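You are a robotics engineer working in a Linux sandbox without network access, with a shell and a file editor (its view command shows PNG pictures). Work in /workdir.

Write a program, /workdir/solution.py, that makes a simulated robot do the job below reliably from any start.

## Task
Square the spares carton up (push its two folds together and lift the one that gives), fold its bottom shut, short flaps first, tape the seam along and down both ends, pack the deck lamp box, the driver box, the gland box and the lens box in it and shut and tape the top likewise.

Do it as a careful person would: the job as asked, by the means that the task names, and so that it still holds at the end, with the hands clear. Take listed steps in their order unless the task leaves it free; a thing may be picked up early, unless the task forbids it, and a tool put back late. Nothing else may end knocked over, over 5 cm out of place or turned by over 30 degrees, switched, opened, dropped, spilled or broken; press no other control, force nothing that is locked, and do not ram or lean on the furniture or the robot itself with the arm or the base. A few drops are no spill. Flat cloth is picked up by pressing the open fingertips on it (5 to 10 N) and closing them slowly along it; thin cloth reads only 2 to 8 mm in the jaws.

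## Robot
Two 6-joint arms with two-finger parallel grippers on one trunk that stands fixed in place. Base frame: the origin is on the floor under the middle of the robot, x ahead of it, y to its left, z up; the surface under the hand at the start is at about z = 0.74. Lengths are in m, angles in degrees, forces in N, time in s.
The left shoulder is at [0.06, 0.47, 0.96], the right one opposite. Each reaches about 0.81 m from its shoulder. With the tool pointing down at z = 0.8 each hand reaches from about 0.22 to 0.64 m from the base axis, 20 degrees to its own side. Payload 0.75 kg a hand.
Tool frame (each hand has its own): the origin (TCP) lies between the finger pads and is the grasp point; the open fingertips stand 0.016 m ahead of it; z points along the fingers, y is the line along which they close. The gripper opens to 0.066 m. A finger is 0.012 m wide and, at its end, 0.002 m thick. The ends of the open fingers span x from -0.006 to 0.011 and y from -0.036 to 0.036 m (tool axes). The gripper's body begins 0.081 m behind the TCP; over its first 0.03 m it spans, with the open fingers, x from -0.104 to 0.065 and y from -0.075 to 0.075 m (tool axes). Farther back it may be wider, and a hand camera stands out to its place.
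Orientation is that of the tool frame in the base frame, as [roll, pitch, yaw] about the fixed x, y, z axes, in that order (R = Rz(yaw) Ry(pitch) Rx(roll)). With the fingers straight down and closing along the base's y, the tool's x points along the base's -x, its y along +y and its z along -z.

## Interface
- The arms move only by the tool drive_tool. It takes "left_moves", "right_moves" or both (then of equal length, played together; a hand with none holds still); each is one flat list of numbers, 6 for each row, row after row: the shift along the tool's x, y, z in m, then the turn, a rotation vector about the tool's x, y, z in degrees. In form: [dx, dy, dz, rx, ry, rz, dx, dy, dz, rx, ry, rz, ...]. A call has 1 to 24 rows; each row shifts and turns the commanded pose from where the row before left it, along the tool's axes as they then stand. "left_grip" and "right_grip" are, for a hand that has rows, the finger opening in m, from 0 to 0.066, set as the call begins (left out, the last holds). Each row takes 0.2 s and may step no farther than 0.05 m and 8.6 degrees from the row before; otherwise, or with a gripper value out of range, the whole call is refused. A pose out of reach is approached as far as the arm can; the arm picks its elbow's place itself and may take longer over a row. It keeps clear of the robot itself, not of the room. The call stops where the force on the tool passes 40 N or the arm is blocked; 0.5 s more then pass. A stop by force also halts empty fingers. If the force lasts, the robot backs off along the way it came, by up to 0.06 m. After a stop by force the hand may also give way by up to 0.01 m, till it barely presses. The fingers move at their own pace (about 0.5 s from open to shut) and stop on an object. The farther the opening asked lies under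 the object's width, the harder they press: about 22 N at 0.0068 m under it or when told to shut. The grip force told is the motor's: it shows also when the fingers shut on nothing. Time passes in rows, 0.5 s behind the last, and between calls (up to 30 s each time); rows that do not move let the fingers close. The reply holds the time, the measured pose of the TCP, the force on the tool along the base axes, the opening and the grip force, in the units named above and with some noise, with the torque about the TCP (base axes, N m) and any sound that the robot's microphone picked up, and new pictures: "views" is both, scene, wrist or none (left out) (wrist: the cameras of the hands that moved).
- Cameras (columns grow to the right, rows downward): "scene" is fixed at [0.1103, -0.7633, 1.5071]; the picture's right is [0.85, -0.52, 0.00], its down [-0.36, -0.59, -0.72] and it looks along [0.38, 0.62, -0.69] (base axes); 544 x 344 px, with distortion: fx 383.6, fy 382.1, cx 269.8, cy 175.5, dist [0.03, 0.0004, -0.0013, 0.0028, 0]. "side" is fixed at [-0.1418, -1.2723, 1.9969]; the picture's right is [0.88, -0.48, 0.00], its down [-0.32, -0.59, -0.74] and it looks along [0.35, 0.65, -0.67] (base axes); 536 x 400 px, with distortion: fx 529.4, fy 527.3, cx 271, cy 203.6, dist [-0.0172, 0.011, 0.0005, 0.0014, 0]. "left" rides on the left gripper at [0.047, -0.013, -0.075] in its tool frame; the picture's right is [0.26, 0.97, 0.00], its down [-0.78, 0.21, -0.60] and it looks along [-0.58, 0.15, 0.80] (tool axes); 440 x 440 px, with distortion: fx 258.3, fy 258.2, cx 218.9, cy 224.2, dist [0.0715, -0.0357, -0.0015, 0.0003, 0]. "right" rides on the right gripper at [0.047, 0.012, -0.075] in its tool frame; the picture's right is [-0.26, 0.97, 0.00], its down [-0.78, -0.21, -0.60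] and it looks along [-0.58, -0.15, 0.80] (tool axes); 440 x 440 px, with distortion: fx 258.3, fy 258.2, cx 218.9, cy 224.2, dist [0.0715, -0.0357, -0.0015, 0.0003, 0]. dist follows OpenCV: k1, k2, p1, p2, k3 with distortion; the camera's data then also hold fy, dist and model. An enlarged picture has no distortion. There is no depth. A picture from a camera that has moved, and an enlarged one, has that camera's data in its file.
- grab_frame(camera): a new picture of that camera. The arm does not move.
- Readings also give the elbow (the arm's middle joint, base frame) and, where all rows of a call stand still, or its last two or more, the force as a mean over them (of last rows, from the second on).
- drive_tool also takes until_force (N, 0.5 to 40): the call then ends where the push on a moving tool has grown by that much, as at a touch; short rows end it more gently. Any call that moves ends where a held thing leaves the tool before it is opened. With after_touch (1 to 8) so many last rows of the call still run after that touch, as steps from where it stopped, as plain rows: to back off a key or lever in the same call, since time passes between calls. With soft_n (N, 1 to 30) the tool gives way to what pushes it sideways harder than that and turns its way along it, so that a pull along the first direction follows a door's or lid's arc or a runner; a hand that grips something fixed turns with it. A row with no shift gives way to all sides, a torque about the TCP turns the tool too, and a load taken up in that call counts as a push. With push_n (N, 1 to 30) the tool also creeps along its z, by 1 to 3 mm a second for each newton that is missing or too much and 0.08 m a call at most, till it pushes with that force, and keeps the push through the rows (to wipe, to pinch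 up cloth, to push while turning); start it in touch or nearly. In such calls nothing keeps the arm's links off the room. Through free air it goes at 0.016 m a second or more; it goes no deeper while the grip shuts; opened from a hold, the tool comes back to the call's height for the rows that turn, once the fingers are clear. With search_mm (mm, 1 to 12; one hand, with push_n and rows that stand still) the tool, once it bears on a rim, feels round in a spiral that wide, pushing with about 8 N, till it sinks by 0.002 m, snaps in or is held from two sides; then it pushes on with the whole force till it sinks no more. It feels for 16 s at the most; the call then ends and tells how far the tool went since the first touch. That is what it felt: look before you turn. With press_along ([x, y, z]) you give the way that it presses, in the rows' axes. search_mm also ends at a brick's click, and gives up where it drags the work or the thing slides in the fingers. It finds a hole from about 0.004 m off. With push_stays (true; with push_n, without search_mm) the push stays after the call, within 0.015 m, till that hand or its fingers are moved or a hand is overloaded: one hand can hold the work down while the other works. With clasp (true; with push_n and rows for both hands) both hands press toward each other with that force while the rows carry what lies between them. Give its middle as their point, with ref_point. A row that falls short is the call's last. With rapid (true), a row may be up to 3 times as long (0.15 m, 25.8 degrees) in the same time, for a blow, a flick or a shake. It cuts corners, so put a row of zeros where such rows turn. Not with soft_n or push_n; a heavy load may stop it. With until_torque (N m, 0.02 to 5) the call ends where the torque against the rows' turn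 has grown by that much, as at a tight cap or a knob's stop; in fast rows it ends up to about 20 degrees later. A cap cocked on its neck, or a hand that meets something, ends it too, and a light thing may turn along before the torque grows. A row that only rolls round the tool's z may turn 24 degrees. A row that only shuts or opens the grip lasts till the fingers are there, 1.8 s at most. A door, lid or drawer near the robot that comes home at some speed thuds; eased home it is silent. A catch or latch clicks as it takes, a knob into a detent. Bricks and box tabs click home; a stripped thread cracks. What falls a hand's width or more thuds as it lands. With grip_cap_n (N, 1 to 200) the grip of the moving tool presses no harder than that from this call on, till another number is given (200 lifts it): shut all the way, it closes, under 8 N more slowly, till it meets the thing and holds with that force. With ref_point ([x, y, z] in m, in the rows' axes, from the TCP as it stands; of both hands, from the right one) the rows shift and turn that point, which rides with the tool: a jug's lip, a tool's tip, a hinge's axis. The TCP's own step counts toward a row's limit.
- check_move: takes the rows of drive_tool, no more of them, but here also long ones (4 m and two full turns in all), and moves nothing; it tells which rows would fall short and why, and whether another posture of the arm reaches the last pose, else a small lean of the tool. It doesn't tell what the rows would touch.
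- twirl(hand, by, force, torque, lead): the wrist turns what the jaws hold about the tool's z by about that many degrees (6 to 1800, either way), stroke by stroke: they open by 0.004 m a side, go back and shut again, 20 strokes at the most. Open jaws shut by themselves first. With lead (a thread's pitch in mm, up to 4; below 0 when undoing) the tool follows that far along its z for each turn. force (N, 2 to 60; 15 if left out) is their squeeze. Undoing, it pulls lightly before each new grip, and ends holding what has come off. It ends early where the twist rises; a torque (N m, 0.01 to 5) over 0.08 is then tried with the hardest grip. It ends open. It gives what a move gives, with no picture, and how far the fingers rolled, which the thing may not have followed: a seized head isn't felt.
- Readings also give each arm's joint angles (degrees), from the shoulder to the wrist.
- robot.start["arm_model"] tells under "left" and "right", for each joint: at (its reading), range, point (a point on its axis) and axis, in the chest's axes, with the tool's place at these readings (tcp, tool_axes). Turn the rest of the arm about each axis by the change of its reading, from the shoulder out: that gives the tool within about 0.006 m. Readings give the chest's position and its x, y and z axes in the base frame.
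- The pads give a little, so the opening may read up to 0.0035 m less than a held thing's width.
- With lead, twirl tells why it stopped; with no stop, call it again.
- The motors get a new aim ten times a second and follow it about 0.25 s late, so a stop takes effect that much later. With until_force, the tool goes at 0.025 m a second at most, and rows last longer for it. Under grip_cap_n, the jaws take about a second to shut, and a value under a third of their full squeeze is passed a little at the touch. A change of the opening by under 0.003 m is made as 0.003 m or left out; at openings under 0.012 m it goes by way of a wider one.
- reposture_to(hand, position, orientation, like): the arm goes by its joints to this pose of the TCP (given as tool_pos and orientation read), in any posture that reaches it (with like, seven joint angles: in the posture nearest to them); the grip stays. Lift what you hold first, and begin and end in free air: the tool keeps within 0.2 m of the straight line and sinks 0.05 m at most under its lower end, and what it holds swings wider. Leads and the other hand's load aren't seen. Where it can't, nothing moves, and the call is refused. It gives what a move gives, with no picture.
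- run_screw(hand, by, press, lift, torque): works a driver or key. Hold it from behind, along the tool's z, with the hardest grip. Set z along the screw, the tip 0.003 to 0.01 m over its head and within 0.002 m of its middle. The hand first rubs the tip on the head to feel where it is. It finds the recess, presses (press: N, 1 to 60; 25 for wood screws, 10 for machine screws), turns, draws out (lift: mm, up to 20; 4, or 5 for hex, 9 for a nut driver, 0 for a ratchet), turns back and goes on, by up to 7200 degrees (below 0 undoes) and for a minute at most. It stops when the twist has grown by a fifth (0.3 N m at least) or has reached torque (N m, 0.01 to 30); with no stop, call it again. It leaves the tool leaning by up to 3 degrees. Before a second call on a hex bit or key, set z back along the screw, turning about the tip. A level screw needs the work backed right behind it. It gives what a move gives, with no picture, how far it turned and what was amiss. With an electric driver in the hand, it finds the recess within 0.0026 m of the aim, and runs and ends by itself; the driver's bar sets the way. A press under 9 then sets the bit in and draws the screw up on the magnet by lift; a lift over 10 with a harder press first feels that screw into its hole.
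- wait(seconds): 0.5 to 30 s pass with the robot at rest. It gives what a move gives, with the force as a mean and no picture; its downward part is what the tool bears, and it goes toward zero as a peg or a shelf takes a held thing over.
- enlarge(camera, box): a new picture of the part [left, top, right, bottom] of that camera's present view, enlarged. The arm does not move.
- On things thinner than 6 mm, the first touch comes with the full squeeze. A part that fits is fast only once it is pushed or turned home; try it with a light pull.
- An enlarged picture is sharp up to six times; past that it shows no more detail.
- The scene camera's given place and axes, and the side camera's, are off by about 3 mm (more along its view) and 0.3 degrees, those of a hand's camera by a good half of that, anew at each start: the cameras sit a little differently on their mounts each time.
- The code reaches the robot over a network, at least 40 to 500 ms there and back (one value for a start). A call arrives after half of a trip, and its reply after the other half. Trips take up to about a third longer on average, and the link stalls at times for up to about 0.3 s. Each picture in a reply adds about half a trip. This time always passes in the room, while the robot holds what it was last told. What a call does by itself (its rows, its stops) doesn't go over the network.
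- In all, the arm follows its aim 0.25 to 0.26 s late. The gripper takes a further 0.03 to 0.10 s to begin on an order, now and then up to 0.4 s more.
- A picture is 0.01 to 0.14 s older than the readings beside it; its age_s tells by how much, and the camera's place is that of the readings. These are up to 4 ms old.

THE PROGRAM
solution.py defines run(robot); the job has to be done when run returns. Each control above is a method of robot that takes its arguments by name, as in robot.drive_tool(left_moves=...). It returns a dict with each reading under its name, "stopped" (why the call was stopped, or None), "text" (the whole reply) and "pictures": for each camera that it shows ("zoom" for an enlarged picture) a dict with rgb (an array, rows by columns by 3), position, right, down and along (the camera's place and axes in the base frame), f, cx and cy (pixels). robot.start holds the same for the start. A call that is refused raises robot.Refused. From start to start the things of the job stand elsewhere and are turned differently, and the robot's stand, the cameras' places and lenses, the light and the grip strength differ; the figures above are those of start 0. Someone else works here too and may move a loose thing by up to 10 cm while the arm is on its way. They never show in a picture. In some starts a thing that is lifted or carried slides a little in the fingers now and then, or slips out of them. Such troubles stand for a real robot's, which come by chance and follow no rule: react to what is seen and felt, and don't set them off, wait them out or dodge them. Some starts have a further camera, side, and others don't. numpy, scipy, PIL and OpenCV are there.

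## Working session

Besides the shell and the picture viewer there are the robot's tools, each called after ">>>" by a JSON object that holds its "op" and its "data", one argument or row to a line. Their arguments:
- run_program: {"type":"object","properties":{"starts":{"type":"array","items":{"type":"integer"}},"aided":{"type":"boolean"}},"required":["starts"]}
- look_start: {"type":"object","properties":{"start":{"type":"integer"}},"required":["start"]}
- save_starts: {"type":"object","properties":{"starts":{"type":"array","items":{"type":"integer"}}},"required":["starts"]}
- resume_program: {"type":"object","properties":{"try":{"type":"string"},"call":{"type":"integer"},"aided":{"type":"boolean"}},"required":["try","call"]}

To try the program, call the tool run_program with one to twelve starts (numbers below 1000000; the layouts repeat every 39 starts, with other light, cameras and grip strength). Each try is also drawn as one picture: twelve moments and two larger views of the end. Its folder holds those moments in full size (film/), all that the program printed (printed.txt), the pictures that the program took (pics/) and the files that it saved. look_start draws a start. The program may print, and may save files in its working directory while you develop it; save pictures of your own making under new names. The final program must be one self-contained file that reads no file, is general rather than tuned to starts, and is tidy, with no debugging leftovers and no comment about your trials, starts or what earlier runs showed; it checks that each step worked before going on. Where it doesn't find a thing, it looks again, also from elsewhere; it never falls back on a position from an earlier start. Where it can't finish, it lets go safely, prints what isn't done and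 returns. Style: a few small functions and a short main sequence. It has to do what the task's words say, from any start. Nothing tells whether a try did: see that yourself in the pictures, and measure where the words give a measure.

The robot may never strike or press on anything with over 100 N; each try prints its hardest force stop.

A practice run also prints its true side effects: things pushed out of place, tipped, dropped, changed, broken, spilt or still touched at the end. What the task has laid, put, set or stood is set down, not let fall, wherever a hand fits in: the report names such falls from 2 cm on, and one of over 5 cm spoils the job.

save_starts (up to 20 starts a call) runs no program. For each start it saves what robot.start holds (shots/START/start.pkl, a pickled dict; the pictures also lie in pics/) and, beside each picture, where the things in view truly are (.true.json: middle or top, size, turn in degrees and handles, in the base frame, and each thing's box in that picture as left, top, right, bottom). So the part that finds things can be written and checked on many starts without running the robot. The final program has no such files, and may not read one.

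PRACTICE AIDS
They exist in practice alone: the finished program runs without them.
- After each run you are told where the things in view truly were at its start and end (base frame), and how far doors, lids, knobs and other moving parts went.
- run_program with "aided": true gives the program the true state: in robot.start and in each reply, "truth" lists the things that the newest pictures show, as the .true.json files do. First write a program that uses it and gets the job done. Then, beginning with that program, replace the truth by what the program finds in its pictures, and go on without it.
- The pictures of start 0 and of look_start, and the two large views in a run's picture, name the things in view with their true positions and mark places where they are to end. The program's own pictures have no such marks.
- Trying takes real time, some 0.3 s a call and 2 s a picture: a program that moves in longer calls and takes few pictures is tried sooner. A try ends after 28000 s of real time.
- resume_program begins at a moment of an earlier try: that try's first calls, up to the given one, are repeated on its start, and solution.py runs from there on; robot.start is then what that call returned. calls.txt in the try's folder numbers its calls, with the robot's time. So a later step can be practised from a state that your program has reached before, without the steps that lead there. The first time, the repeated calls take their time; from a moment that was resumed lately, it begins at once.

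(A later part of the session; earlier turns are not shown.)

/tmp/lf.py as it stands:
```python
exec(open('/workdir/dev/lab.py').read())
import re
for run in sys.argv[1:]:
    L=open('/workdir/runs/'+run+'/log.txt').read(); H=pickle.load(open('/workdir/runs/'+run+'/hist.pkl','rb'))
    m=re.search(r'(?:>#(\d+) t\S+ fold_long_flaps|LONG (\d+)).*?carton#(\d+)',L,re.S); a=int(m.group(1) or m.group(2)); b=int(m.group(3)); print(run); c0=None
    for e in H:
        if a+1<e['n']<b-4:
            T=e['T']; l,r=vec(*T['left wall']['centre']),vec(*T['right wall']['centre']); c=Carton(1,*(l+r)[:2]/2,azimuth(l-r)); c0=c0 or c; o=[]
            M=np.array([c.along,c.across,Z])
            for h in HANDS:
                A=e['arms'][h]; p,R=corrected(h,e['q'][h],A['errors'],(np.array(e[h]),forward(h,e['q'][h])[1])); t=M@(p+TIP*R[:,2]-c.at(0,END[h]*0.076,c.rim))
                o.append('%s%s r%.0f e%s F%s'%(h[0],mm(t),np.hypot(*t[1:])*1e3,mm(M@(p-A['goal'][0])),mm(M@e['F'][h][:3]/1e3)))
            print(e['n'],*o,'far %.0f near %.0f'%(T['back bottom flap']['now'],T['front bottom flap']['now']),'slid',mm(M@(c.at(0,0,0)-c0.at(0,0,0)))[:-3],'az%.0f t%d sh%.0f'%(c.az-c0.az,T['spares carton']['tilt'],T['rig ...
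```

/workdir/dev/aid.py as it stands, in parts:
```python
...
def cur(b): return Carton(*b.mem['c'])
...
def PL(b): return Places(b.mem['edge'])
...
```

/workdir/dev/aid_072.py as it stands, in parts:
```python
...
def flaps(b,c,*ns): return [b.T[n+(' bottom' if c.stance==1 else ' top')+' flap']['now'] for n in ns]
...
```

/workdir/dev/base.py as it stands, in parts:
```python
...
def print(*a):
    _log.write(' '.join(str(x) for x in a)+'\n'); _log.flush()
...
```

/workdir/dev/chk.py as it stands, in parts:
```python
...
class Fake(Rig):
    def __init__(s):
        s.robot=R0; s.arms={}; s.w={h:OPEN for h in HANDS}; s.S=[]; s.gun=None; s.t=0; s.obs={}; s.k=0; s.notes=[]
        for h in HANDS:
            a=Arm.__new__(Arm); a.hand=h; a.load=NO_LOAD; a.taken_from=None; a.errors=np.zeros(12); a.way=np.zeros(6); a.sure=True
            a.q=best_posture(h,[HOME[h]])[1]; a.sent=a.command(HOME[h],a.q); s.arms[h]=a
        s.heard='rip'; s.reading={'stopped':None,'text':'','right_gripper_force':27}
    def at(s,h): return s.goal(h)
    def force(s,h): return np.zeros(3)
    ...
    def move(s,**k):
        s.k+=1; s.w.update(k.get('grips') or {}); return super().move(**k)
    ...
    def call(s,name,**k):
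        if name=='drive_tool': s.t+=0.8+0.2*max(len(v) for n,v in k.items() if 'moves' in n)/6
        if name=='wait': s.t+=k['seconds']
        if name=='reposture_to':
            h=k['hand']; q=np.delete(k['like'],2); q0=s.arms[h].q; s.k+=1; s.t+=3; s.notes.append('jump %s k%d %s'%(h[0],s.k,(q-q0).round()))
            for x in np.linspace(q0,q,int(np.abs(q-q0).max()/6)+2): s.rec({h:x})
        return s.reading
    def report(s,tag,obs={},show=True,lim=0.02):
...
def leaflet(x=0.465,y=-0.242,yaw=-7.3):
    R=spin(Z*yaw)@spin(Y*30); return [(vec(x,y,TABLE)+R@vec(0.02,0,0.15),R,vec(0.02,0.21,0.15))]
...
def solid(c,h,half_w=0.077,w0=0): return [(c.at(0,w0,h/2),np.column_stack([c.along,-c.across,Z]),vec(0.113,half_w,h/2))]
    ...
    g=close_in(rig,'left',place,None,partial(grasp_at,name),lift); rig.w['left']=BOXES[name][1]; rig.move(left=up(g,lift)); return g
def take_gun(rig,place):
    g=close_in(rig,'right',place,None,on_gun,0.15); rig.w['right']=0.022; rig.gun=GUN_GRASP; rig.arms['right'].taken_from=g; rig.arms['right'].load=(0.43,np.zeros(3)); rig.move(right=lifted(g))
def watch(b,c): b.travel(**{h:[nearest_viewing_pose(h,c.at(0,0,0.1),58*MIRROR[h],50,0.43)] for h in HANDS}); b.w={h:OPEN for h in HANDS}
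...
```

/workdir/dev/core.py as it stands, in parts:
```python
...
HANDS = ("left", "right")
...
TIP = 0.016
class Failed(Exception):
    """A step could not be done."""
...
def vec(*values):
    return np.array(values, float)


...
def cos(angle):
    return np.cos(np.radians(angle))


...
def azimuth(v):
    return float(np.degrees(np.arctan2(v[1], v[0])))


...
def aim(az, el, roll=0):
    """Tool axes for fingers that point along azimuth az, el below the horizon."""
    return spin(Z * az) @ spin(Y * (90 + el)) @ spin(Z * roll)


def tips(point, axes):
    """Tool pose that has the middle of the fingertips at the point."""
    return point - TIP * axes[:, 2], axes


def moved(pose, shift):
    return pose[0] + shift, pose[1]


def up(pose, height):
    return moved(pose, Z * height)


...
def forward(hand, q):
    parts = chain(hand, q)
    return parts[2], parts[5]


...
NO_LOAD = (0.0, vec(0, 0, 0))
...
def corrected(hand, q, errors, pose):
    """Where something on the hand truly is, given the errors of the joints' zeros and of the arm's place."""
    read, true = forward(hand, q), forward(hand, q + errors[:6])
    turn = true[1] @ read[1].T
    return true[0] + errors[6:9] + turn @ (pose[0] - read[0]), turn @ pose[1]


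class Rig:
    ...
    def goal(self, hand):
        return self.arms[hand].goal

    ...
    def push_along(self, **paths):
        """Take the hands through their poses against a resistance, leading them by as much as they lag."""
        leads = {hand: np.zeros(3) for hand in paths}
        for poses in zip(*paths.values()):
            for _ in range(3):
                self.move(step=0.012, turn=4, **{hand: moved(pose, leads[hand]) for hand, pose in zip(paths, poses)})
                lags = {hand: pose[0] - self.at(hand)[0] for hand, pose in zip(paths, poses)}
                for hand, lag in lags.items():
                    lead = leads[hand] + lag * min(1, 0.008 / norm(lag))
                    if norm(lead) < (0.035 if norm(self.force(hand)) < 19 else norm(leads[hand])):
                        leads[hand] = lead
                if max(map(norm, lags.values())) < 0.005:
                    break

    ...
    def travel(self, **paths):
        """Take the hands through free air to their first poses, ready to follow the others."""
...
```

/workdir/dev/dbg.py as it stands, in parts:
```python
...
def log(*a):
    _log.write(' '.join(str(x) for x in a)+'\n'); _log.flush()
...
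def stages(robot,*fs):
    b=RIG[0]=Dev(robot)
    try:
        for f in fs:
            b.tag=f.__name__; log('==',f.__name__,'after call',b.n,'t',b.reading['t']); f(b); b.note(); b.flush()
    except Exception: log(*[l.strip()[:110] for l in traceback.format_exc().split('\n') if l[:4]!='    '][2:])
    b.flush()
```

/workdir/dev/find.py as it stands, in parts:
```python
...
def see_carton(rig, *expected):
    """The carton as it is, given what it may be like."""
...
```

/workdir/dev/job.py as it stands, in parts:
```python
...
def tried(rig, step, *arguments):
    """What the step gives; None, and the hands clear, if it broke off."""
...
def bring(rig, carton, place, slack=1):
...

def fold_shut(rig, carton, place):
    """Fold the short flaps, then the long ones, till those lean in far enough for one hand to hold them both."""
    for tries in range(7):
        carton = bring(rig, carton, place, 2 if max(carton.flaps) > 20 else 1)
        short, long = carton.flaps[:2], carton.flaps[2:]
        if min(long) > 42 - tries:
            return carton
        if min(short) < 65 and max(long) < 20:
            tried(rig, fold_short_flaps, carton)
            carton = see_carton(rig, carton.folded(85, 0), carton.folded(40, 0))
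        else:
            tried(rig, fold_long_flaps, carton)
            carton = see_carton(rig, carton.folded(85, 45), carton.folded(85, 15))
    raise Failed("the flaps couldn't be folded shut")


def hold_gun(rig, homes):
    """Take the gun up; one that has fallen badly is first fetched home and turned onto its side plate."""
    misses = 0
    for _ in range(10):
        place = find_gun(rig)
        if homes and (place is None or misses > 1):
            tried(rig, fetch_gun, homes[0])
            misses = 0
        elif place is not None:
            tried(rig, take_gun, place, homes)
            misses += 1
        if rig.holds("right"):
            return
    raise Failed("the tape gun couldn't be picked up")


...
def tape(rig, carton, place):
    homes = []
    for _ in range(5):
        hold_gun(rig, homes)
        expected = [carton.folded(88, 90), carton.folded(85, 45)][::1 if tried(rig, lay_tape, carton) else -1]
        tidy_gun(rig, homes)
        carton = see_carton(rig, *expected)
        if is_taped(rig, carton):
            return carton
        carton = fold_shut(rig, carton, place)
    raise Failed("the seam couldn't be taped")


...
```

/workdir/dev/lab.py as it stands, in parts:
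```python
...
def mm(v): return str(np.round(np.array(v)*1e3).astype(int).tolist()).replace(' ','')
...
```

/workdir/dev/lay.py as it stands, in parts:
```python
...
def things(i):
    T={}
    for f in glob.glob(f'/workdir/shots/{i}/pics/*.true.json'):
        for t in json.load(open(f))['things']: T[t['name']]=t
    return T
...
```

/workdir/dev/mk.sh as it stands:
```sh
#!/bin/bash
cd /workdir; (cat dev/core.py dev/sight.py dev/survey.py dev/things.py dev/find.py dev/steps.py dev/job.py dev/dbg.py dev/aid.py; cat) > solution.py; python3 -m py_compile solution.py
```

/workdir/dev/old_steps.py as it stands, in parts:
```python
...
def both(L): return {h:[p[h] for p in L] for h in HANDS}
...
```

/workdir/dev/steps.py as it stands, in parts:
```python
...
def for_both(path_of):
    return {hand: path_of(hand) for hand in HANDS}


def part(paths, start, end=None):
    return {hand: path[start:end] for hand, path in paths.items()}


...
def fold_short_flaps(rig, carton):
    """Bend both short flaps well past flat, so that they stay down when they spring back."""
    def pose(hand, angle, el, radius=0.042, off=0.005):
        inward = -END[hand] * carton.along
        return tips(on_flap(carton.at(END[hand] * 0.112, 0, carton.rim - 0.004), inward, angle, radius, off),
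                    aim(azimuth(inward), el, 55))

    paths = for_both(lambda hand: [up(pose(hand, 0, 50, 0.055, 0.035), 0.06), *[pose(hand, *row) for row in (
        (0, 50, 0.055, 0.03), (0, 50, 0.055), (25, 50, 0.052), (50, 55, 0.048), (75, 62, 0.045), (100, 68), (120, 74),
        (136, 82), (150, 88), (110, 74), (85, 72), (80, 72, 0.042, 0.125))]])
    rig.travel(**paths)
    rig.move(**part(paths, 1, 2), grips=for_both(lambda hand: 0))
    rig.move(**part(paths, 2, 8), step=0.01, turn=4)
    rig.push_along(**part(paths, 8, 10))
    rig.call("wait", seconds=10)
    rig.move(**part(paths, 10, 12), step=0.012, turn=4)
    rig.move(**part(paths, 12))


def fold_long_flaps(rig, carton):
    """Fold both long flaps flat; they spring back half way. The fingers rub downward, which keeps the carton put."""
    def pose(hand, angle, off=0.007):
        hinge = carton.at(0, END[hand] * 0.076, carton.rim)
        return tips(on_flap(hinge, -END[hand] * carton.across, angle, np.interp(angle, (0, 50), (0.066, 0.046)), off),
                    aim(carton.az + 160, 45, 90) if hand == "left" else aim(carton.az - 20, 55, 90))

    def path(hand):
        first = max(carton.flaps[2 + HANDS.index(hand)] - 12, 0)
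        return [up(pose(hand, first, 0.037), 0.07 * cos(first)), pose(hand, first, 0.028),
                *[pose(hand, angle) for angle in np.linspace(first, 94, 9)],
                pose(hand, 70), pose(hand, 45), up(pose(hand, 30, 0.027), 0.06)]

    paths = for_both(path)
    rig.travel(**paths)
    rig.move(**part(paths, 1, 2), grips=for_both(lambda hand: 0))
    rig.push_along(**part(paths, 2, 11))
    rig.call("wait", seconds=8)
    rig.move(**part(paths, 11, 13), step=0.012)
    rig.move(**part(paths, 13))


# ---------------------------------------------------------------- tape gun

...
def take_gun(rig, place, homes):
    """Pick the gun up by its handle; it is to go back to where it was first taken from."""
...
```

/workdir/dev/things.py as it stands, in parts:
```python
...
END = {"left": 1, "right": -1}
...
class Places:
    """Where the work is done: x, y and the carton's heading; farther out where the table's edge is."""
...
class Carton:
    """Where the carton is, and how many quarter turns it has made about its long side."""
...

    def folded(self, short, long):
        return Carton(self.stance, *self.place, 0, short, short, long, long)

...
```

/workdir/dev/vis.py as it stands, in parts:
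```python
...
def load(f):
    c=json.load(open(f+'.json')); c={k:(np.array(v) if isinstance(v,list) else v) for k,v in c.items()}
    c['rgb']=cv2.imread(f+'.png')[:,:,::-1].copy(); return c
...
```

>>> {"op": "resume_program", "data": {
  "try": "082_start149",
  "call": 169,
  "aided": true
}}

```text
start 149: the program ran to its end; ended at 374 s after 37 calls; force stops 0; side effects: none; picture: runs/085_start149/film.png
truly, at the start (base frame, m): spares carton middle [0.447, -0.157, 0.742], turned -83.0 degrees; deck lamp box middle [0.496, 0.138, 0.761], turned 96.0 degrees; spares carton inside top [0.403, -0.162, 0.818], turned -83.0 degrees; driver box middle [0.637, 0.247, 0.755], turned 37.0 degrees; gland box middle [0.405, 0.18, 0.756], turned -146.0 degrees; lens box middle [0.511, 0.032, 0.753], turned -110.0 degrees; spares carton front bottom flap middle [0.359, -0.168, 0.742], turned to 0.0 degrees (shut 90.0, open 0.0); spares carton left bottom flap middle [0.359, -0.133, 0.748], turned to 0.0 degrees (shut 90.0, open 0.0); spares carton back bottom flap middle [0.377, -0.317, 0.751], turned to 0.0 degrees (shut 90.0, open 0.0); spares carton left wall middle [0.443, -0.122, 0.748], turned to 2.0 degrees (shut 90.0, open 0.0); spares carton back wall middle [0.466, -0.306, 0.751], turned to 178.0 degrees (shut 90.0, open 0.0); spares carton right bottom flap middle [0.386, -0.351, 0.744], turned to -0.0 degrees (shut 90.0, open 0.0); spares carton right wall middle [0.47, -0.341, 0.744], turned to 2.0 degrees (shut 90.0, open 0.0); spares carton left top flap middle [0.527, -0.112, 0.748], turned to 0.0 degrees (shut 90.0, open 0.0); spares carton front top flap middle [0.535, -0.146, 0.742], turned to 0.0 degrees (shut 90.0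, open 0.0); spares carton back top flap middle [0.554, -0.295, 0.751], turned to 0.0 degrees (shut 90.0, open 0.0)
truly, at the end (base frame, m): spares carton middle [0.311, -0.148, 0.866], turned -58.0 degrees; deck lamp box middle [0.492, 0.28, 0.761], turned -1.0 degrees; spares carton inside top [0.376, -0.107, 0.911], turned -58.0 degrees; driver box middle [0.346, 0.28, 0.755], turned -91.0 degrees; gland box middle [0.423, 0.263, 0.756], turned -160.0 degrees; lens box middle [0.556, 0.288, 0.753], turned -108.0 degrees; spares carton left bottom flap middle [0.337, -0.048, 0.912], turned to 91.9 degrees (shut 90.0, open 0.0); spares carton front bottom flap middle [0.336, -0.133, 0.942], turned to 48.9 degrees (shut 90.0, open 0.0); spares carton left wall middle [0.318, -0.015, 0.866], turned to 87.4 degrees (shut 90.0, open 0.0); spares carton back bottom flap middle [0.419, -0.088, 0.94], turned to 52.8 degrees (shut 90.0, open 0.0); spares carton right bottom flap middle [0.419, -0.171, 0.911], turned to 92.8 degrees (shut 90.0, open 0.0); spares carton right wall middle [0.438, -0.204, 0.866], turned to 87.4 degrees (shut 90.0, open 0.0); spares carton left top flap middle [0.318, -0.015, 0.782], turned to 0.0 degrees (shut 90.0, open 0.0); spares carton back wall middle [0.444, -0.071, 0.866], turned to 92.6 degrees (shut 90.0, open 0.0); spares carton front top flap middle [0.312, -0.148, 0.778], turned to 0.9 degrees (shut 90.0, open 0.0); spares carton right top flap middle [0.438, -0.204, 0.782], turned to -0.0 degrees (shut 90.0, open 0.0)
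truly, parts that move: spares carton front bottom flap turns from 90 (shut) to 0 (open) degrees: 0 at the start, 0 to 84.5 on the way, 48.9 at the end; spares carton left bottom flap turns from 90 (shut) to 0 (open) degrees: 0 at the start, -0.9 to 151.8 on the way, 91.9 at the end; spares carton back bottom flap turns from 90 (shut) to 0 (open) degrees: 0 at the start, 0 to 90.4 on the way, 52.8 at the end; spares carton left wall turns from 90 (shut) to 0 (open) degrees: 2 at the start, 2 to 89.8 on the way, 87.4 at the end; spares carton back wall turns from 90 (shut) to 0 (open) degrees: 178 at the start, 90.2 to 178 on the way, 92.6 at the end; spares carton right bottom flap turns from 90 (shut) to 0 (open) degrees: -0 at the start, -1.1 to 153.4 on the way, 92.8 at the end; spares carton right wall turns from 90 (shut) to 0 (open) degrees: 2 at the start, 2 to 89.8 on the way, 87.4 at the end; spares carton left top flap turns from 90 (shut) to 0 (open) degrees: 0 at the start, 0 to 0 on the way, 0 at the end
```

```bash
cd /workdir; sed -n '5,/LONG/p' runs/085_start149/log.txt | cut -c1-170 | sed 's/ w0//g; s/c\[0.*//'; python3 /tmp/lf.py 085_start149
```

```text
#172 L[339,-44,921] e[1,-2,9] F[-2,3,2] R[414,-170,917] e[-2,6,6] F[1,4,6]  | lbf 108 rbf 105 rw 89 
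#173 L[337,-40,909] e[1,-2,7] F[-3,5,4] R[415,-173,905] e[-3,6,3] F[-6,0,3]  | lbf 130 rbf 124 rw 89 
#174 L[337,-40,905] e[1,-3,10] F[5,-12,4] R[419,-179,903] e[-2,7,4] F[0,5,5]  | lbf 136 rbf 134 rw 89 
#175 L[334,-34,898] e[2,-3,12] F[-2,3,6] R[420,-185,895] e[-2,7,4] F[0,3,5]  | lbf 152 rbf 153 rw 89 
#177 L[339,-43,937] e[0,0,1] F[4,-9,1] R[414,-174,937] e[-1,0,0] F[-1,0,-3]  | lbf 92 rbf 93 rw 90 
#178 L[327,-24,1059] e[-1,0,0] F[0,0,-3] R[426,-193,1055] e[0,0,-4] F[-5,-3,-3]  | lbf 92 rbf 93 rw 90 
#179 L[249,89,1090] e[-1,-1,0] F[3,-7,3] R[252,-307,1090] e[2,0,0] F[4,3,2]  | lbf 92 rbf 93 rw 90 
#180 L[249,89,1090] e[-1,0,0] F[1,-1,1] R[249,-308,1090] e[-1,-1,0] F[3,2,2]  | lbf 92 rbf 93 rw 90 
  carton#182 1 [380,-110] 121.7 [85 85 -1 -1] q0.82 err [5,3] 0.6 | lbf 92 rbf 93 rw 90
LONG 182
085_start149
184 l[2,34,68] r76 e[1,0,2] F[-10,3,2] r[-2,-21,67] r70 e[-1,1,1] F[1,1,2] far 0 near 0 slid [0,0 az0 t90 sh90
185 l[0,11,67] r68 e[0,-1,1] F[-11,3,0] r[-1,-3,66] r66 e[-1,-1,0] F[-1,-5,-1] far 0 near 0 slid [0,1 az0 t90 sh89
186 l[-2,2,65] r65 e[1,5,5] F[-10,4,2] r[1,6,63] r63 e[0,-1,1] F[-1,-7,1] far 5 near 8 slid [1,5 az2 t90 sh87
187 l[-3,-1,64] r64 e[0,9,7] F[-9,5,2] r[1,8,62] r63 e[1,0,2] F[1,-3,4] far 8 near 9 slid [1,5 az2 t90 sh87
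188 l[-3,-5,55] r55 e[0,18,8] F[-8,7,2] r[2,14,53] r55 e[2,-4,0] F[0,-11,0] far 13 near 16 slid [1,5 az2 t90 sh87
189 l[-2,-10,55] r56 e[0,21,8] F[-10,8,3] r[1,18,54] r57 e[3,-4,0] F[1,-11,0] far 18 near 19 slid [1,5 az1 t90 sh87
190 l[-3,-24,49] r55 e[-1,19,10] F[-6,7,5] r[1,26,48] r55 e[4,-4,1] F[0,-11,3] far 33 near 29 slid [1,5 az1 t90 sh87
191 l[-2,-33,38] r50 e[-1,14,11] F[-2,5,7] r[0,33,40] r52 e[4,-2,4] F[-1,-8,4] far 48 near 39 slid [1,5 az1 t90 sh87
192 l[-1,-34,35] r49 e[-1,8,8] F[-2,2,6] r[-1,34,39] r52 e[3,0,6] F[1,-2,5] far 51 near 40 slid [1,5 az1 t90 sh87
193 l[-2,-29,36] r46 e[0,7,7] F[8,2,3] r[0,31,37] r48 e[3,-1,5] F[1,2,3] far 47 near 39 slid [1,5 az1 t90 sh87
194 l[-4,-28,33] r44 e[-2,12,10] F[1,5,5] r[1,36,31] r48 e[4,-2,6] F[1,-8,6] far 49 near 49 slid [1,5 az1 t90 sh87
195 l[-2,-37,36] r51 e[-2,10,15] F[-8,5,4] r[1,38,29] r48 e[4,-2,5] F[0,-9,5] far 52 near 51 slid [1,5 az1 t90 sh87
196 l[-3,-36,29] r47 e[-3,8,15] F[-1,1,8] r[1,37,30] r47 e[5,-1,5] F[2,-5,2] far 58 near 50 slid [1,5 az2 t90 sh88
197 l[-2,-41,22] r46 e[-3,8,14] F[-4,4,8] r[0,42,24] r48 e[5,-1,7] F[1,-7,5] far 67 near 59 slid [1,6 az2 t90 sh88
198 l[-2,-44,12] r45 e[-3,7,13] F[-4,2,7] r[1,47,12] r49 e[6,0,6] F[3,-2,8] far 78 near 74 slid [0,5 az2 t90 sh88
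199 l[0,-48,3] r48 e[-2,4,12] F[-2,0,7] r[0,49,5] r50 e[5,1,7] F[3,-1,7] far 89 near 82 slid [1,5 az1 t90 sh88
200 l[0,-50,2] r50 e[-2,2,11] F[0,0,8] r[0,49,3] r49 e[5,0,5] F[2,-1,6] far 90 near 84 slid [1,5 az1 t90 sh88
201 l[-1,-28,40] r48 e[1,0,1] F[0,-1,-4] r[0,30,40] r50 e[1,0,1] F[0,5,-1] far 53 near 49 slid [2,5 az1 t90 sh87
```

```bash
cd /workdir; python3 - <<'EOF'
s=open('dev/steps.py').read()
s=s.replace('''    """Fold both long flaps flat; they spring back half way. The fingers rub downward, which keeps the carton put."""''','''    """Fold both long flaps flat, together, so that the pushes cancel; they spring back half way."""''')
s=s.replace("np.interp(angle, (0, 50), (0.066, 0.046))","np.interp(angle, (25, 90), (0.06, 0.047))")
s=s.replace("(136, 82), (150, 88)","(135, 82), (148, 88)")
open('dev/steps.py','w').write(s)
EOF
cat > /tmp/t_bias.py <<'EOF'
_of=on_flap
def t1(b):
    global on_flap
    c=cur(b); b.quiet=False
    on_flap=lambda h,i,a,r,o:_of(h,i,a,r,o)+Z*BIAS*np.sign(i@c.across)*np.interp(a,(50,85),(1,0))
    log('LONG',b.n); fold_long_flaps(b,c); see_carton(b,c.folded(85,45),c.folded(85,15))
def run(robot): stages(robot,t1)
EOF
(echo "BIAS=0.008"; cat /tmp/t_bias.py) | dev/mk.sh
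```

```text
(no output)
```

>>> {"op": "resume_program", "data": {
  "try": "085_start149",
  "call": 182,
  "aided": true
}}

```text
start 149: the program ran to its end; ended at 373 s after 22 calls; force stops 0; side effects: none; picture: runs/086_start149/film.png
truly, at the start (base frame, m): spares carton middle [0.447, -0.157, 0.742], turned -83.0 degrees; deck lamp box middle [0.496, 0.138, 0.761], turned 96.0 degrees; spares carton inside top [0.403, -0.162, 0.818], turned -83.0 degrees; driver box middle [0.637, 0.247, 0.755], turned 37.0 degrees; gland box middle [0.405, 0.18, 0.756], turned -146.0 degrees; lens box middle [0.511, 0.032, 0.753], turned -110.0 degrees; spares carton front bottom flap middle [0.359, -0.168, 0.742], turned to 0.0 degrees (shut 90.0, open 0.0); spares carton left bottom flap middle [0.359, -0.133, 0.748], turned to 0.0 degrees (shut 90.0, open 0.0); spares carton back bottom flap middle [0.377, -0.317, 0.751], turned to 0.0 degrees (shut 90.0, open 0.0); spares carton left wall middle [0.443, -0.122, 0.748], turned to 2.0 degrees (shut 90.0, open 0.0); spares carton back wall middle [0.466, -0.306, 0.751], turned to 178.0 degrees (shut 90.0, open 0.0); spares carton right bottom flap middle [0.386, -0.351, 0.744], turned to -0.0 degrees (shut 90.0, open 0.0); spares carton right wall middle [0.47, -0.341, 0.744], turned to 2.0 degrees (shut 90.0, open 0.0); spares carton left top flap middle [0.527, -0.112, 0.748], turned to 0.0 degrees (shut 90.0, open 0.0); spares carton front top flap middle [0.535, -0.146, 0.742], turned to 0.0 degrees (shut 90.0, open 0.0); spares carton back top flap middle [0.554, -0.295, 0.751], turned to 0.0 degrees (shut 90.0, open 0.0)
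truly, at the end (base frame, m): spares carton middle [0.265, -0.19, 0.866], turned -55.0 degrees; deck lamp box middle [0.492, 0.28, 0.761], turned -1.0 degrees; spares carton inside top [0.329, -0.146, 0.911], turned -55.0 degrees; driver box middle [0.346, 0.28, 0.755], turned -91.0 degrees; gland box middle [0.423, 0.263, 0.756], turned -160.0 degrees; lens box middle [0.556, 0.288, 0.753], turned -108.0 degrees; spares carton front bottom flap middle [0.269, -0.187, 0.955], turned to 7.3 degrees (shut 90.0, open 0.0); spares carton right bottom flap middle [0.374, -0.209, 0.911], turned to 92.7 degrees (shut 90.0, open 0.0); spares carton left bottom flap middle [0.287, -0.089, 0.912], turned to 91.8 degrees (shut 90.0, open 0.0); spares carton left wall middle [0.267, -0.056, 0.866], turned to 87.4 degrees (shut 90.0, open 0.0); spares carton back bottom flap middle [0.395, -0.108, 0.955], turned to 0.8 degrees (shut 90.0, open 0.0); spares carton right wall middle [0.394, -0.241, 0.866], turned to 87.4 degrees (shut 90.0, open 0.0); spares carton back wall middle [0.396, -0.108, 0.866], turned to 92.6 degrees (shut 90.0, open 0.0); spares carton front top flap middle [0.266, -0.189, 0.778], turned to 1.4 degrees (shut 90.0, open 0.0); spares carton left top flap middle [0.267, -0.056, 0.782], turned to 0.0 degrees (shut 90.0, open 0.0); spares carton right top flap middle [0.394, -0.241, 0.782], turned to -0.0 degrees (shut 90.0, open 0.0)
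truly, parts that move: spares carton front bottom flap turns from 90 (shut) to 0 (open) degrees: 0 at the start, 0 to 23 on the way, 7.3 at the end; spares carton left bottom flap turns from 90 (shut) to 0 (open) degrees: 0 at the start, -0.9 to 151.8 on the way, 91.8 at the end; spares carton back bottom flap turns from 90 (shut) to 0 (open) degrees: 0 at the start, 0 to 14.4 on the way, 0.8 at the end; spares carton left wall turns from 90 (shut) to 0 (open) degrees: 2 at the start, 2 to 89.8 on the way, 87.4 at the end; spares carton back wall turns from 90 (shut) to 0 (open) degrees: 178 at the start, 90.2 to 178 on the way, 92.6 at the end; spares carton right bottom flap turns from 90 (shut) to 0 (open) degrees: -0 at the start, -1.1 to 153.4 on the way, 92.7 at the end; spares carton right wall turns from 90 (shut) to 0 (open) degrees: 2 at the start, 2 to 89.8 on the way, 87.4 at the end; spares carton left top flap turns from 90 (shut) to 0 (open) degrees: 0 at the start, 0 to 0 on the way, 0 at the end
```

```bash
cd /workdir; python3 /tmp/lf.py 086_start149
```

```text
086_start149
184 l[2,34,48] r59 e[0,-1,-4] F[-3,2,2] r[-1,-21,69] r72 e[0,0,1] F[0,1,2] far 0 near 0 slid [0,0 az0 t90 sh90
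185 l[1,12,52] r54 e[0,-1,0] F[-10,3,1] r[-2,-2,68] r68 e[0,-1,0] F[0,-5,-2] far 0 near 0 slid [0,0 az-0 t90 sh90
186 l[-2,5,53] r53 e[1,7,1] F[-10,4,1] r[3,7,68] r68 e[0,-2,0] F[0,-8,-1] far 6 near 7 slid [-1,4 az2 t90 sh87
187 l[-2,-1,52] r52 e[0,10,1] F[-10,5,1] r[3,7,68] r68 e[0,-2,-1] F[0,-8,-1] far 9 near 8 slid [-1,5 az2 t90 sh87
188 l[-3,-6,55] r56 e[-1,19,6] F[-9,8,2] r[4,19,66] r69 e[1,-3,0] F[0,-11,0] far 14 near 17 slid [-1,4 az2 t90 sh87
189 l[-1,-5,52] r53 e[-1,20,7] F[-10,9,3] r[3,27,66] r71 e[2,-2,0] F[0,-10,1] far 14 near 23 slid [-1,-2 az2 t90 sh87
190 l[-6,26,44] r51 e[0,0,8] F[-7,0,1] r[-5,103,59] r119 e[1,0,-1] F[0,-5,-1] far 0 near 7 slid [5,-67 az3 t85 sh87
191 l[3,22,38] r44 e[0,0,2] F[5,-1,0] r[7,91,60] r109 e[2,1,0] F[0,6,1] far 0 near 7 slid [-4,-56 az3 t90 sh87
192 l[3,30,38] r48 e[1,0,-1] F[8,-2,-1] r[5,91,60] r109 e[0,2,1] F[1,4,-1] far 0 near 7 slid [-4,-56 az3 t90 sh87
193 l[1,26,37] r46 e[-1,0,1] F[-2,1,2] r[6,96,51] r108 e[1,-1,1] F[-1,-5,-1] far 0 near 7 slid [-4,-56 az3 t90 sh87
194 l[2,20,30] r36 e[-1,0,3] F[-3,0,2] r[6,105,39] r112 e[1,0,0] F[1,-6,-1] far 0 near 7 slid [-4,-56 az3 t90 sh87
195 l[2,17,19] r25 e[-1,0,2] F[0,1,1] r[4,109,27] r112 e[1,1,1] F[1,2,3] far 1 near 7 slid [-3,-56 az4 t90 sh87
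196 l[1,16,12] r20 e[-1,0,1] F[-3,1,3] r[3,111,14] r112 e[0,1,1] F[0,1,2] far 1 near 7 slid [-3,-57 az3 t89 sh87
197 l[2,16,5] r17 e[0,0,2] F[-1,0,3] r[4,111,4] r111 e[0,1,2] F[-1,1,2] far 1 near 7 slid [-3,-57 az3 t89 sh87
198 l[2,16,0] r16 e[0,-1,-3] F[1,0,1] r[4,111,2] r111 e[1,0,-1] F[0,-2,1] far 1 near 7 slid [-2,-58 az3 t89 sh87
199 l[1,28,37] r46 e[0,0,0] F[0,1,-3] r[7,97,52] r110 e[1,0,0] F[0,-1,-4] far 1 near 7 slid [-4,-56 az3 t90 sh87
```

```bash
cd /workdir; python3 - <<'EOF'
s=open('dev/steps.py').read()
a=s.index('def fold_long_flaps'); b=s.index('# ---------------------------------------------------------------- tape gun')
s=s[:a]+'''def fold_long_flap(rig, carton, hand):
    """Fold the long flap on the hand's side flat; it springs back half way.
    The other hand backs the carton: low on its flap while that still stands, else under the rim."""
    def pose(hand, angle, radius, off=0.007):
        hinge = carton.at(0, END[hand] * 0.076, carton.rim)
        return tips(on_flap(hinge, -END[hand] * carton.across, angle, radius, off),
                    aim(carton.az + 160, 45, 90) if hand == "left" else aim(carton.az - 35, 55, 90))

    def push(angle, off=0.007):
        return pose(hand, angle, np.interp(angle, (25, 90), (0.058, 0.05)), off)

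    other, angles = HANDS[hand == "left"], dict(zip(HANDS, carton.flaps[2:]))
    first, back = max(angles[hand] - 12, 0), partial(pose, other, 0, 0.034 if angles[other] < 15 else -0.013)
    paths = {hand: [up(push(first, 0.037), 0.07 * cos(first)), push(first, 0.028),
                    *map(push, np.linspace(first, 96, 9)), push(70), push(45), up(push(30, 0.027), 0.06)],
             other: [up(back(0.037), 0.1), back(0.028), *[back()] * 11, up(back(0.037), 0.1)]}
    rig.travel(**paths)
    rig.move(**part(paths, 1, 2), grips=for_both(lambda hand: 0))
    rig.push_along(**part(paths, 2, 11))
    rig.call("wait", seconds=8)
    rig.move(**part(paths, 11, 13), step=0.012)
    rig.move(**part(paths, 13))


'''+s[b:]
open('dev/steps.py','w').write(s)
s=open('dev/things.py').read()
s=s.replace('''    def folded(self, short, long):
        return Carton(self.stance, *self.place, 0, short, short, long, long)''','''    def folded(self, short, far, near):
        return Carton(self.stance, *self.place, 0, short, short, far, near)''')
open('dev/things.py','w').write(s)
s=open('dev/job.py').read()
a=s.index('def fold_shut'); b=s.index('def hold_gun')
s=s[:a]+'''def fold_shut(rig, carton, place):
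    """Fold the short flaps, then the long ones, till those lean in far enough for one hand to hold them both."""
    for tries in range(8):
        carton = bring(rig, carton, place, 2 if max(carton.flaps) > 20 else 1)
        *short, far, near = carton.flaps
        if min(far, near) > 42 - tries:
            return carton
        if min(short) < 65 and max(far, near) < 20:
            tried(rig, fold_short_flaps, carton)
            expected = [carton.folded(angle, far, near) for angle in (88, 40)]
        elif near <= 42 - tries:
            tried(rig, fold_long_flap, carton, "right")
            expected = [carton.folded(88, far, angle) for angle in (50, 15)]
        else:
            tried(rig, fold_long_flap, carton, "left")
            expected = [carton.folded(88, angle, near) for angle in (50, 15)]
        carton = see_carton(rig, *expected)
    raise Failed("the flaps couldn't be folded shut")


'''+s[b:]
s=s.replace("[carton.folded(88, 90), carton.folded(85, 45)]","[carton.folded(88, 90, 90), carton.folded(88, 48, 48)]")
open('dev/job.py','w').write(s)
s=open('dev/chk.py').read()
s=s.replace("a.load=NO_LOAD;","a.load=NO_LOAD; a.casts=[];").replace("def take_gun(rig,place):","def take_gun(rig,place,homes=None):").replace("def at(s,h): return s.goal(h)","def at(s,h): return moved(s.goal(h),1e-6*Z)")
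open('dev/chk.py','w').write(s)
EOF
cat > /tmp/c5.py <<'EOF'
exec(open('/workdir/dev/chk.py').read())
for e in (0.17,0.3):
  for st in (1,3):
   for d in ((0,0,0),(-0.02,0,-4),(0.02,0,4)):
    c=Carton(st,*Places(e).taping+d); b=Fake(); watch(b,c); b.S=[]; b.notes=[]; b.k=0
    for h,cc in (('right',c.folded(88,0,0)),('left',c.folded(88,0,50)),('right',c.folded(88,50,0))):
        try: fold_long_flap(b,cc,h)
        except Failed as x: print('FAILED',x)
        b.notes=[n.split('[')[0] for n in b.notes]; b.report('%.2f %d %d %s'%(e,st,d[2],h),{'c':solid(c,c.rim),**({'leaf':leaflet()} if e<0.19 else {})},lim=0.015); watch(b,c); b.S=[]; b.notes=[]; b.k=0
EOF
python3 /tmp/c5.py
```

```text
Traceback (most recent call last):
  File "/tmp/c5.py", line 7, in <module>
    try: fold_long_flap(b,cc,h)
         ~~~~~~~~~~~~~~^^^^^^^^
  File "<string>", line 179, in fold_long_flap
  File "<string>", line 348, in push_along
ZeroDivisionError: float division by zero
```

```bash
cd /workdir; sed -i 's/lead = leads\[hand\] + lag \* min(1, 0.008 \/ norm(lag))/lead = leads[hand] + lag \/ max(1, norm(lag) \/ 0.008)/' dev/core.py; sed -i 's/return moved(s.goal(h),1e-6\*Z)/return s.goal(h)/' dev/chk.py; python3 /tmp/c5.py | cut -c1-200
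```

```text
0.17 1 0 right t29 l reach 11@1; Rtip-c -1@11
0.17 1 0 left t31 l reach 13@1; Ltip-c -2@11; Lhand-c 13@11; Rtip-c -1@3
0.17 1 0 right t30 Ltip-c -2@3; Lhand-c 5@3; Rtip-c -1@11
0.17 1 -4 right t29 l reach 9@1; Rtip-c -1@11
0.17 1 -4 left t31 l reach 12@1; Ltip-c -2@11; Lhand-c 13@11; Rtip-c -1@3
0.17 1 -4 right t31 Ltip-c -2@3; Lhand-c 5@3; Rtip-c -1@11
0.17 1 4 right t29 l reach 11@1; Rtip-c -1@11
0.17 1 4 left t31 l reach 14@1; Ltip-c -2@11; Lhand-c 13@11; Rtip-c -1@3
0.17 1 4 right t30 Ltip-c -2@3; Lhand-c 5@3; Rtip-c -1@11
0.17 3 0 right t28 Rtip-c -1@11
0.17 3 0 left t30 Ltip-c -2@11; Lhand-c 13@11; Rtip-c -1@3
0.17 3 0 right t30 l joint 13@2; Ltip-c -2@3; Lhand-c 5@3; Rtip-c -1@11
0.17 3 -4 right t29 Rtip-c -1@11
0.17 3 -4 left t31 Ltip-c -2@11; Lhand-c 13@11; Rtip-platform 4@2; Rtip-c -1@3
0.17 3 -4 right t31 l joint 10@2; Ltip-c -2@3; Lhand-c 5@3; Rtip-c -1@11
0.17 3 4 right t28 Rtip-c -1@11
0.17 3 4 left t30 Ltip-c -2@11; Lhand-c 13@11; Rtip-c -1@3
0.17 3 4 right t30 Ltip-c -2@3; Lhand-c 5@3; Rtip-c -1@11
0.30 1 0 right t28 Rtip-c -1@11
0.30 1 0 left t30 Ltip-c -2@11; Lhand-c 13@11; Rtip-c -1@3
0.30 1 0 right t30 Ltip-c -2@3; Lhand-c 5@3; Rtip-c -1@11
0.30 1 -4 right t28 Rtip-c -1@11
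0.30 1 -4 left t31 Ltip-c -2@11; Lhand-c 13@11; Rtip-c -1@3
0.30 1 -4 right t30 Ltip-c -2@3; Lhand-c 5@3; Rtip-c -1@11
0.30 1 4 right t28 l reach 14@1; Rtip-c -1@11
0.30 1 4 left t30 Ltip-c -2@11; Lhand-c 13@11; Rtip-c -1@3
0.30 1 4 right t30 Ltip-c -2@3; Lhand-c 5@3; Rtip-c -1@11
0.30 3 0 right t28 Rtip-c -1@11
0.30 3 0 left t30 Ltip-c -2@11; Lhand-c 13@11; Rtip-c -1@3
0.30 3 0 right t30 Ltip-c -2@3; Lhand-c 5@3; Rtip-c -1@11
0.30 3 -4 right t28 Rtip-c -1@11
0.30 3 -4 left t30 Ltip-c -2@11; Lhand-c 13@11; Rtip-c -1@3
0.30 3 -4 right t30 l joint 14@2; Ltip-c -2@3; Lhand-c 5@3; Rtip-c -1@11
0.30 3 4 right t28 Rtip-c -1@11
0.30 3 4 left t30 Ltip-c -2@11; Lhand-c 13@11; Rtip-c -1@3
0.30 3 4 right t30 Ltip-c -2@3; Lhand-c 5@3; Rtip-c -1@11
```

```bash
cd /workdir; python3 - <<'EOF'
s=open('dev/steps.py').read()
s=s.replace("other: [up(back(0.037), 0.1), back(0.028), *[back()] * 11, up(back(0.037), 0.1)]}","other: [up(back(0.037), 0.1), back(0.022), *[back()] * 11, up(back(0.037), 0.1)]}").replace("else -0.013)","else -0.011)")
open('dev/steps.py','w').write(s)
EOF
cat <<'EOF' | dev/mk.sh
def t1(b):
    b.quiet=False; log('LONG',b.n); fold_shut(b,cur(b),PL(b).taping)
def run(robot): stages(robot,t1)
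EOF
cat > /tmp/lf.py <<'EOF'
exec(open('/workdir/dev/lab.py').read())
import re
for run in sys.argv[1:]:
  L=open('/workdir/runs/'+run+'/log.txt').read(); H=pickle.load(open('/workdir/runs/'+run+'/hist.pkl','rb'))
  for m in re.finditer(r'>#(\d+) t\S+ fold_long_flap.*?carton#(\d+) (\d)([^\n]*)',L,re.S):
    a=int(m.group(1)); b=int(m.group(2)); print(run); c0=None; w='bottom' if m.group(3)=='1' else 'top'
    for e in H:
        if a+1<e['n']<b-4:
            T=e['T']; l,r=vec(*T['left wall']['centre']),vec(*T['right wall']['centre']); c=Carton(int(m.group(3)),*(l+r)[:2]/2,azimuth(l-r)); c0=c0 or c; o=[]
            M=np.array([c.along,c.across,Z])
            for h in HANDS:
                A=e['arms'][h]; p,R=corrected(h,e['q'][h],A['errors'],(np.array(e[h]),forward(h,e['q'][h])[1])); t=M@(p+TIP*R[:,2]-c.at(0,END[h]*0.076,c.rim))
                o.append('%s%s e%s F%s'%(h[0],mm(t[1:]),mm((M@(p-A['goal'][0]))[1:]),mm((M@e['F'][h][:3])[1:]/1e3)))
            print(e['n'],*o,'back %.0f front %.0f'%(T['back %s flap'%w]['now'],T['front %s flap'%w]['now']),'slid',mm((M@(c.at(0,0,0)-c0.at(0,0,0)))[:2]),'az%.0f t%d sh%.0f'%(c.az-c0.az,T['spares carton']['tilt'],T['right wall']['now']))
    print(m.group(4))
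EOF
```

```text
(no output)
```

>>> {"op": "resume_program", "data": {
  "try": "085_start149",
  "call": 182,
  "aided": true
}}

```text
start 149: the program ran to its end; ended at 446 s after 67 calls; force stops 0; side effects: none; picture: runs/087_start149/film.png
truly, at the start (base frame, m): spares carton middle [0.447, -0.157, 0.742], turned -83.0 degrees; deck lamp box middle [0.496, 0.138, 0.761], turned 96.0 degrees; spares carton inside top [0.403, -0.162, 0.818], turned -83.0 degrees; driver box middle [0.637, 0.247, 0.755], turned 37.0 degrees; gland box middle [0.405, 0.18, 0.756], turned -146.0 degrees; lens box middle [0.511, 0.032, 0.753], turned -110.0 degrees; spares carton front bottom flap middle [0.359, -0.168, 0.742], turned to 0.0 degrees (shut 90.0, open 0.0); spares carton left bottom flap middle [0.359, -0.133, 0.748], turned to 0.0 degrees (shut 90.0, open 0.0); spares carton back bottom flap middle [0.377, -0.317, 0.751], turned to 0.0 degrees (shut 90.0, open 0.0); spares carton left wall middle [0.443, -0.122, 0.748], turned to 2.0 degrees (shut 90.0, open 0.0); spares carton back wall middle [0.466, -0.306, 0.751], turned to 178.0 degrees (shut 90.0, open 0.0); spares carton right bottom flap middle [0.386, -0.351, 0.744], turned to -0.0 degrees (shut 90.0, open 0.0); spares carton right wall middle [0.47, -0.341, 0.744], turned to 2.0 degrees (shut 90.0, open 0.0); spares carton left top flap middle [0.527, -0.112, 0.748], turned to 0.0 degrees (shut 90.0, open 0.0); spares carton front top flap middle [0.535, -0.146, 0.742], turned to 0.0 degrees (shut 90.0, open 0.0); spares carton back top flap middle [0.554, -0.295, 0.751], turned to 0.0 degrees (shut 90.0, open 0.0)
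truly, at the end (base frame, m): spares carton middle [0.305, -0.142, 0.866], turned -64.0 degrees; deck lamp box middle [0.492, 0.28, 0.761], turned -1.0 degrees; spares carton inside top [0.374, -0.109, 0.911], turned -64.0 degrees; driver box middle [0.346, 0.28, 0.755], turned -91.0 degrees; gland box middle [0.423, 0.263, 0.756], turned -160.0 degrees; lens box middle [0.556, 0.288, 0.753], turned -108.0 degrees; spares carton left bottom flap middle [0.342, -0.046, 0.912], turned to 91.8 degrees (shut 90.0, open 0.0); spares carton front bottom flap middle [0.33, -0.13, 0.943], turned to 48.1 degrees (shut 90.0, open 0.0); spares carton left wall middle [0.327, -0.011, 0.866], turned to 87.4 degrees (shut 90.0, open 0.0); spares carton right bottom flap middle [0.409, -0.177, 0.912], turned to 92.6 degrees (shut 90.0, open 0.0); spares carton back bottom flap middle [0.418, -0.094, 0.94], turned to 52.6 degrees (shut 90.0, open 0.0); spares carton right wall middle [0.424, -0.212, 0.866], turned to 87.4 degrees (shut 90.0, open 0.0); spares carton left top flap middle [0.327, -0.011, 0.782], turned to 0.0 degrees (shut 90.0, open 0.0); spares carton back wall middle [0.446, -0.081, 0.866], turned to 92.6 degrees (shut 90.0, open 0.0); spares carton front top flap middle [0.305, -0.142, 0.778], turned to 0.5 degrees (shut 90.0, open 0.0); spares carton right top flap middle [0.423, -0.212, 0.782], turned to -0.0 degrees (shut 90.0, open 0.0)
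truly, parts that move: spares carton front bottom flap turns from 90 (shut) to 0 (open) degrees: 0 at the start, 0 to 87.6 on the way, 48.1 at the end; spares carton left bottom flap turns from 90 (shut) to 0 (open) degrees: 0 at the start, 0 to 92 on the way, 91.8 at the end; spares carton back bottom flap turns from 90 (shut) to 0 (open) degrees: 0 at the start, 0 to 90.4 on the way, 52.6 at the end; spares carton left wall turns from 90 (shut) to 0 (open) degrees: 2 at the start, 2 to 89.8 on the way, 87.4 at the end; spares carton back wall turns from 90 (shut) to 0 (open) degrees: 178 at the start, 90.2 to 178 on the way, 92.6 at the end; spares carton right bottom flap turns from 90 (shut) to 0 (open) degrees: -0 at the start, -0 to 92.9 on the way, 92.6 at the end; spares carton right wall turns from 90 (shut) to 0 (open) degrees: 2 at the start, 2 to 89.8 on the way, 87.4 at the end; spares carton left top flap turns from 90 (shut) to 0 (open) degrees: 0 at the start, 0 to 0 on the way, 0 at the end
```

```bash
cd /workdir; python3 /tmp/lf.py 087_start149; tail -3 runs/087_start149/log.txt
```

```text
087_start149
184 l[27,36] e[-1,2] F[0,2] r[-21,60] e[0,2] F[1,3] back 0 front 0 slid [0,0] az0 t90 sh90
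185 l[14,34] e[1,0] F[2,-1] r[-2,58] e[-2,0] F[-5,-1] back 1 front 1 slid [0,0] az2 t90 sh87
186 l[8,35] e[2,1] F[1,1] r[4,58] e[-2,0] F[-7,-1] back 6 front 6 slid [-1,7] az2 t90 sh87
187 l[2,34] e[5,2] F[1,3] r[8,55] e[-3,-1] F[-10,-1] back 10 front 10 slid [-2,14] az3 t90 sh87
188 l[2,34] e[11,2] F[7,1] r[16,51] e[-3,0] F[-11,2] back 10 front 18 slid [-3,18] az4 t90 sh87
189 l[2,34] e[18,2] F[8,0] r[18,51] e[-2,1] F[-5,5] back 11 front 20 slid [-3,18] az4 t90 sh87
190 l[1,37] e[21,5] F[8,2] r[18,50] e[-2,2] F[0,3] back 11 front 20 slid [-3,16] az4 t90 sh87
191 l[1,36] e[23,7] F[9,1] r[27,42] e[-2,2] F[-11,3] back 12 front 32 slid [-3,15] az4 t90 sh87
192 l[2,34] e[23,6] F[8,2] r[37,34] e[-2,3] F[-10,3] back 12 front 46 slid [-2,12] az4 t90 sh87
193 l[1,34] e[21,6] F[8,1] r[45,24] e[-1,3] F[-4,6] back 11 front 61 slid [-3,10] az4 t90 sh87
194 l[2,35] e[17,7] F[6,1] r[49,15] e[0,6] F[-2,7] back 11 front 72 slid [-2,8] az4 t90 sh87
195 l[2,33] e[11,5] F[3,0] r[52,2] e[1,6] F[0,7] back 10 front 85 slid [-3,5] az4 t90 sh88
196 l[3,33] e[6,4] F[2,2] r[52,1] e[1,5] F[5,4] back 9 front 88 slid [-4,5] az4 t90 sh87
197 l[6,33] e[4,3] F[0,1] r[52,3] e[2,6] F[4,3] back 7 front 85 slid [-4,5] az4 t90 sh87
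198 l[7,33] e[4,3] F[0,1] r[52,3] e[1,6] F[3,2] back 5 front 85 slid [-4,4] az4 t89 sh87
199 l[8,36] e[2,2] F[0,-3] r[34,44] e[0,0] F[5,-1] back 2 front 48 slid [-3,7] az4 t88 sh87
 [386,-106] 125.6 [88 88  1 49] q0.92 err [2,4] 0.0 | fbf 48 lbf 92 rbf 93 rw 87
087_start149
206 l[31,59] e[-1,1] F[1,2] r[-18,-10] e[0,1] F[1,3] back 2 front 48 slid [0,0] az0 t90 sh87
207 l[10,60] e[-1,2] F[1,0] r[-5,-11] e[-1,0] F[-5,-1] back 2 front 48 slid [0,0] az0 t90 sh87
208 l[5,60] e[4,3] F[3,0] r[-3,-11] e[-2,0] F[-6,0] back 4 front 48 slid [0,-1] az0 t90 sh87
209 l[2,59] e[7,4] F[4,1] r[-3,-11] e[-2,-1] F[-7,0] back 6 front 48 slid [0,-1] az0 t90 sh87
210 l[-12,58] e[12,6] F[4,1] r[-8,-11] e[-3,-1] F[-5,0] back 10 front 48 slid [4,4] az3 t83 sh87
211 l[-14,57] e[17,8] F[7,2] r[-10,-12] e[-4,-1] F[-10,-1] back 8 front 48 slid [1,6] az1 t79 sh87
212 l[-15,58] e[21,10] F[9,3] r[-10,-12] e[-5,-2] F[-12,2] back 9 front 48 slid [3,6] az1 t79 sh87
213 l[-15,52] e[33,12] F[12,7] r[-10,-12] e[-7,-3] F[-16,2] back 14 front 48 slid [2,4] az1 t79 sh87
214 l[-28,59] e[30,20] F[9,5] r[-9,-11] e[-7,-3] F[-12,-1] back 27 front 48 slid [3,6] az1 t81 sh87
215 l[-48,59] e[12,20] F[3,4] r[-8,-10] e[-3,-3] F[-2,-2] back 43 front 48 slid [3,8] az2 t84 sh87
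216 l[-50,38] e[9,10] F[4,6] r[-4,-8] e[0,1] F[4,-1] back 58 front 48 slid [4,5] az3 t88 sh87
217 l[-46,36] e[2,6] F[1,0] r[-4,-10] e[1,1] F[5,0] back 57 front 48 slid [4,2] az3 t90 sh88
218 l[-40,40] e[1,6] F[1,1] r[-5,-11] e[1,1] F[6,-1] back 51 front 48 slid [4,2] az3 t90 sh88
219 l[-39,37] e[2,10] F[1,6] r[-3,-11] e[0,1] F[3,-2] back 53 front 48 slid [4,0] az3 t90 sh87
220 l[-45,27] e[0,13] F[1,8] r[-4,-10] e[-1,1] F[-4,-1] back 64 front 48 slid [4,0] az3 t90 sh87
221 l[-49,13] e[-2,13] F[-1,7] r[-3,-12] e[0,0] F[-4,1] back 80 front 48 slid [4,1] az3 t90 sh87
222 l[-49,2] e[-2,13] F[-1,9] r[-5,-11] e[-1,0] F[3,-3] back 90 front 48 slid [3,1] az3 t90 sh88
223 l[-49,2] e[-2,13] F[0,10] r[-6,-10] e[0,1] F[2,-2] back 90 front 48 slid [4,2] az3 t90 sh88
224 l[-30,43] e[1,-1] F[-1,-3] r[-4,-10] e[-1,1] F[4,-2] back 53 front 48 slid [3,0] az3 t90 sh87
 [384,-103] 128.5 [87 85 52 52] q0.92 err [2,5] 0.1 | bbf 53 fbf 48 lbf 92 rbf 93 rw 87
#246 L[247,91,1089] e[-1,0,-1] F[-3,5,-2] w0 R[249,-306,1091] e[1,0,1] F[4,3,2]  | bbf 53 fbf 48 lbf 92 rbf 93 rw 87 c[0.305,-0.142,0.866] y-64 t90
#247 L[248,91,1089] e[0,0,-1] F[2,-1,1] R[247,-306,1091] e[-1,-1,1] F[3,1,1]  | bbf 53 fbf 48 lbf 92 rbf 93 rw 87 c[0.305,-0.142,0.866] y-64 t90
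  carton#249 1 [378,-109] 116.2 [87 86 50 48] q0.87 err [3,2] 0.4 | bbf 53 fbf 48 lbf 92 rbf 93 rw 87
```

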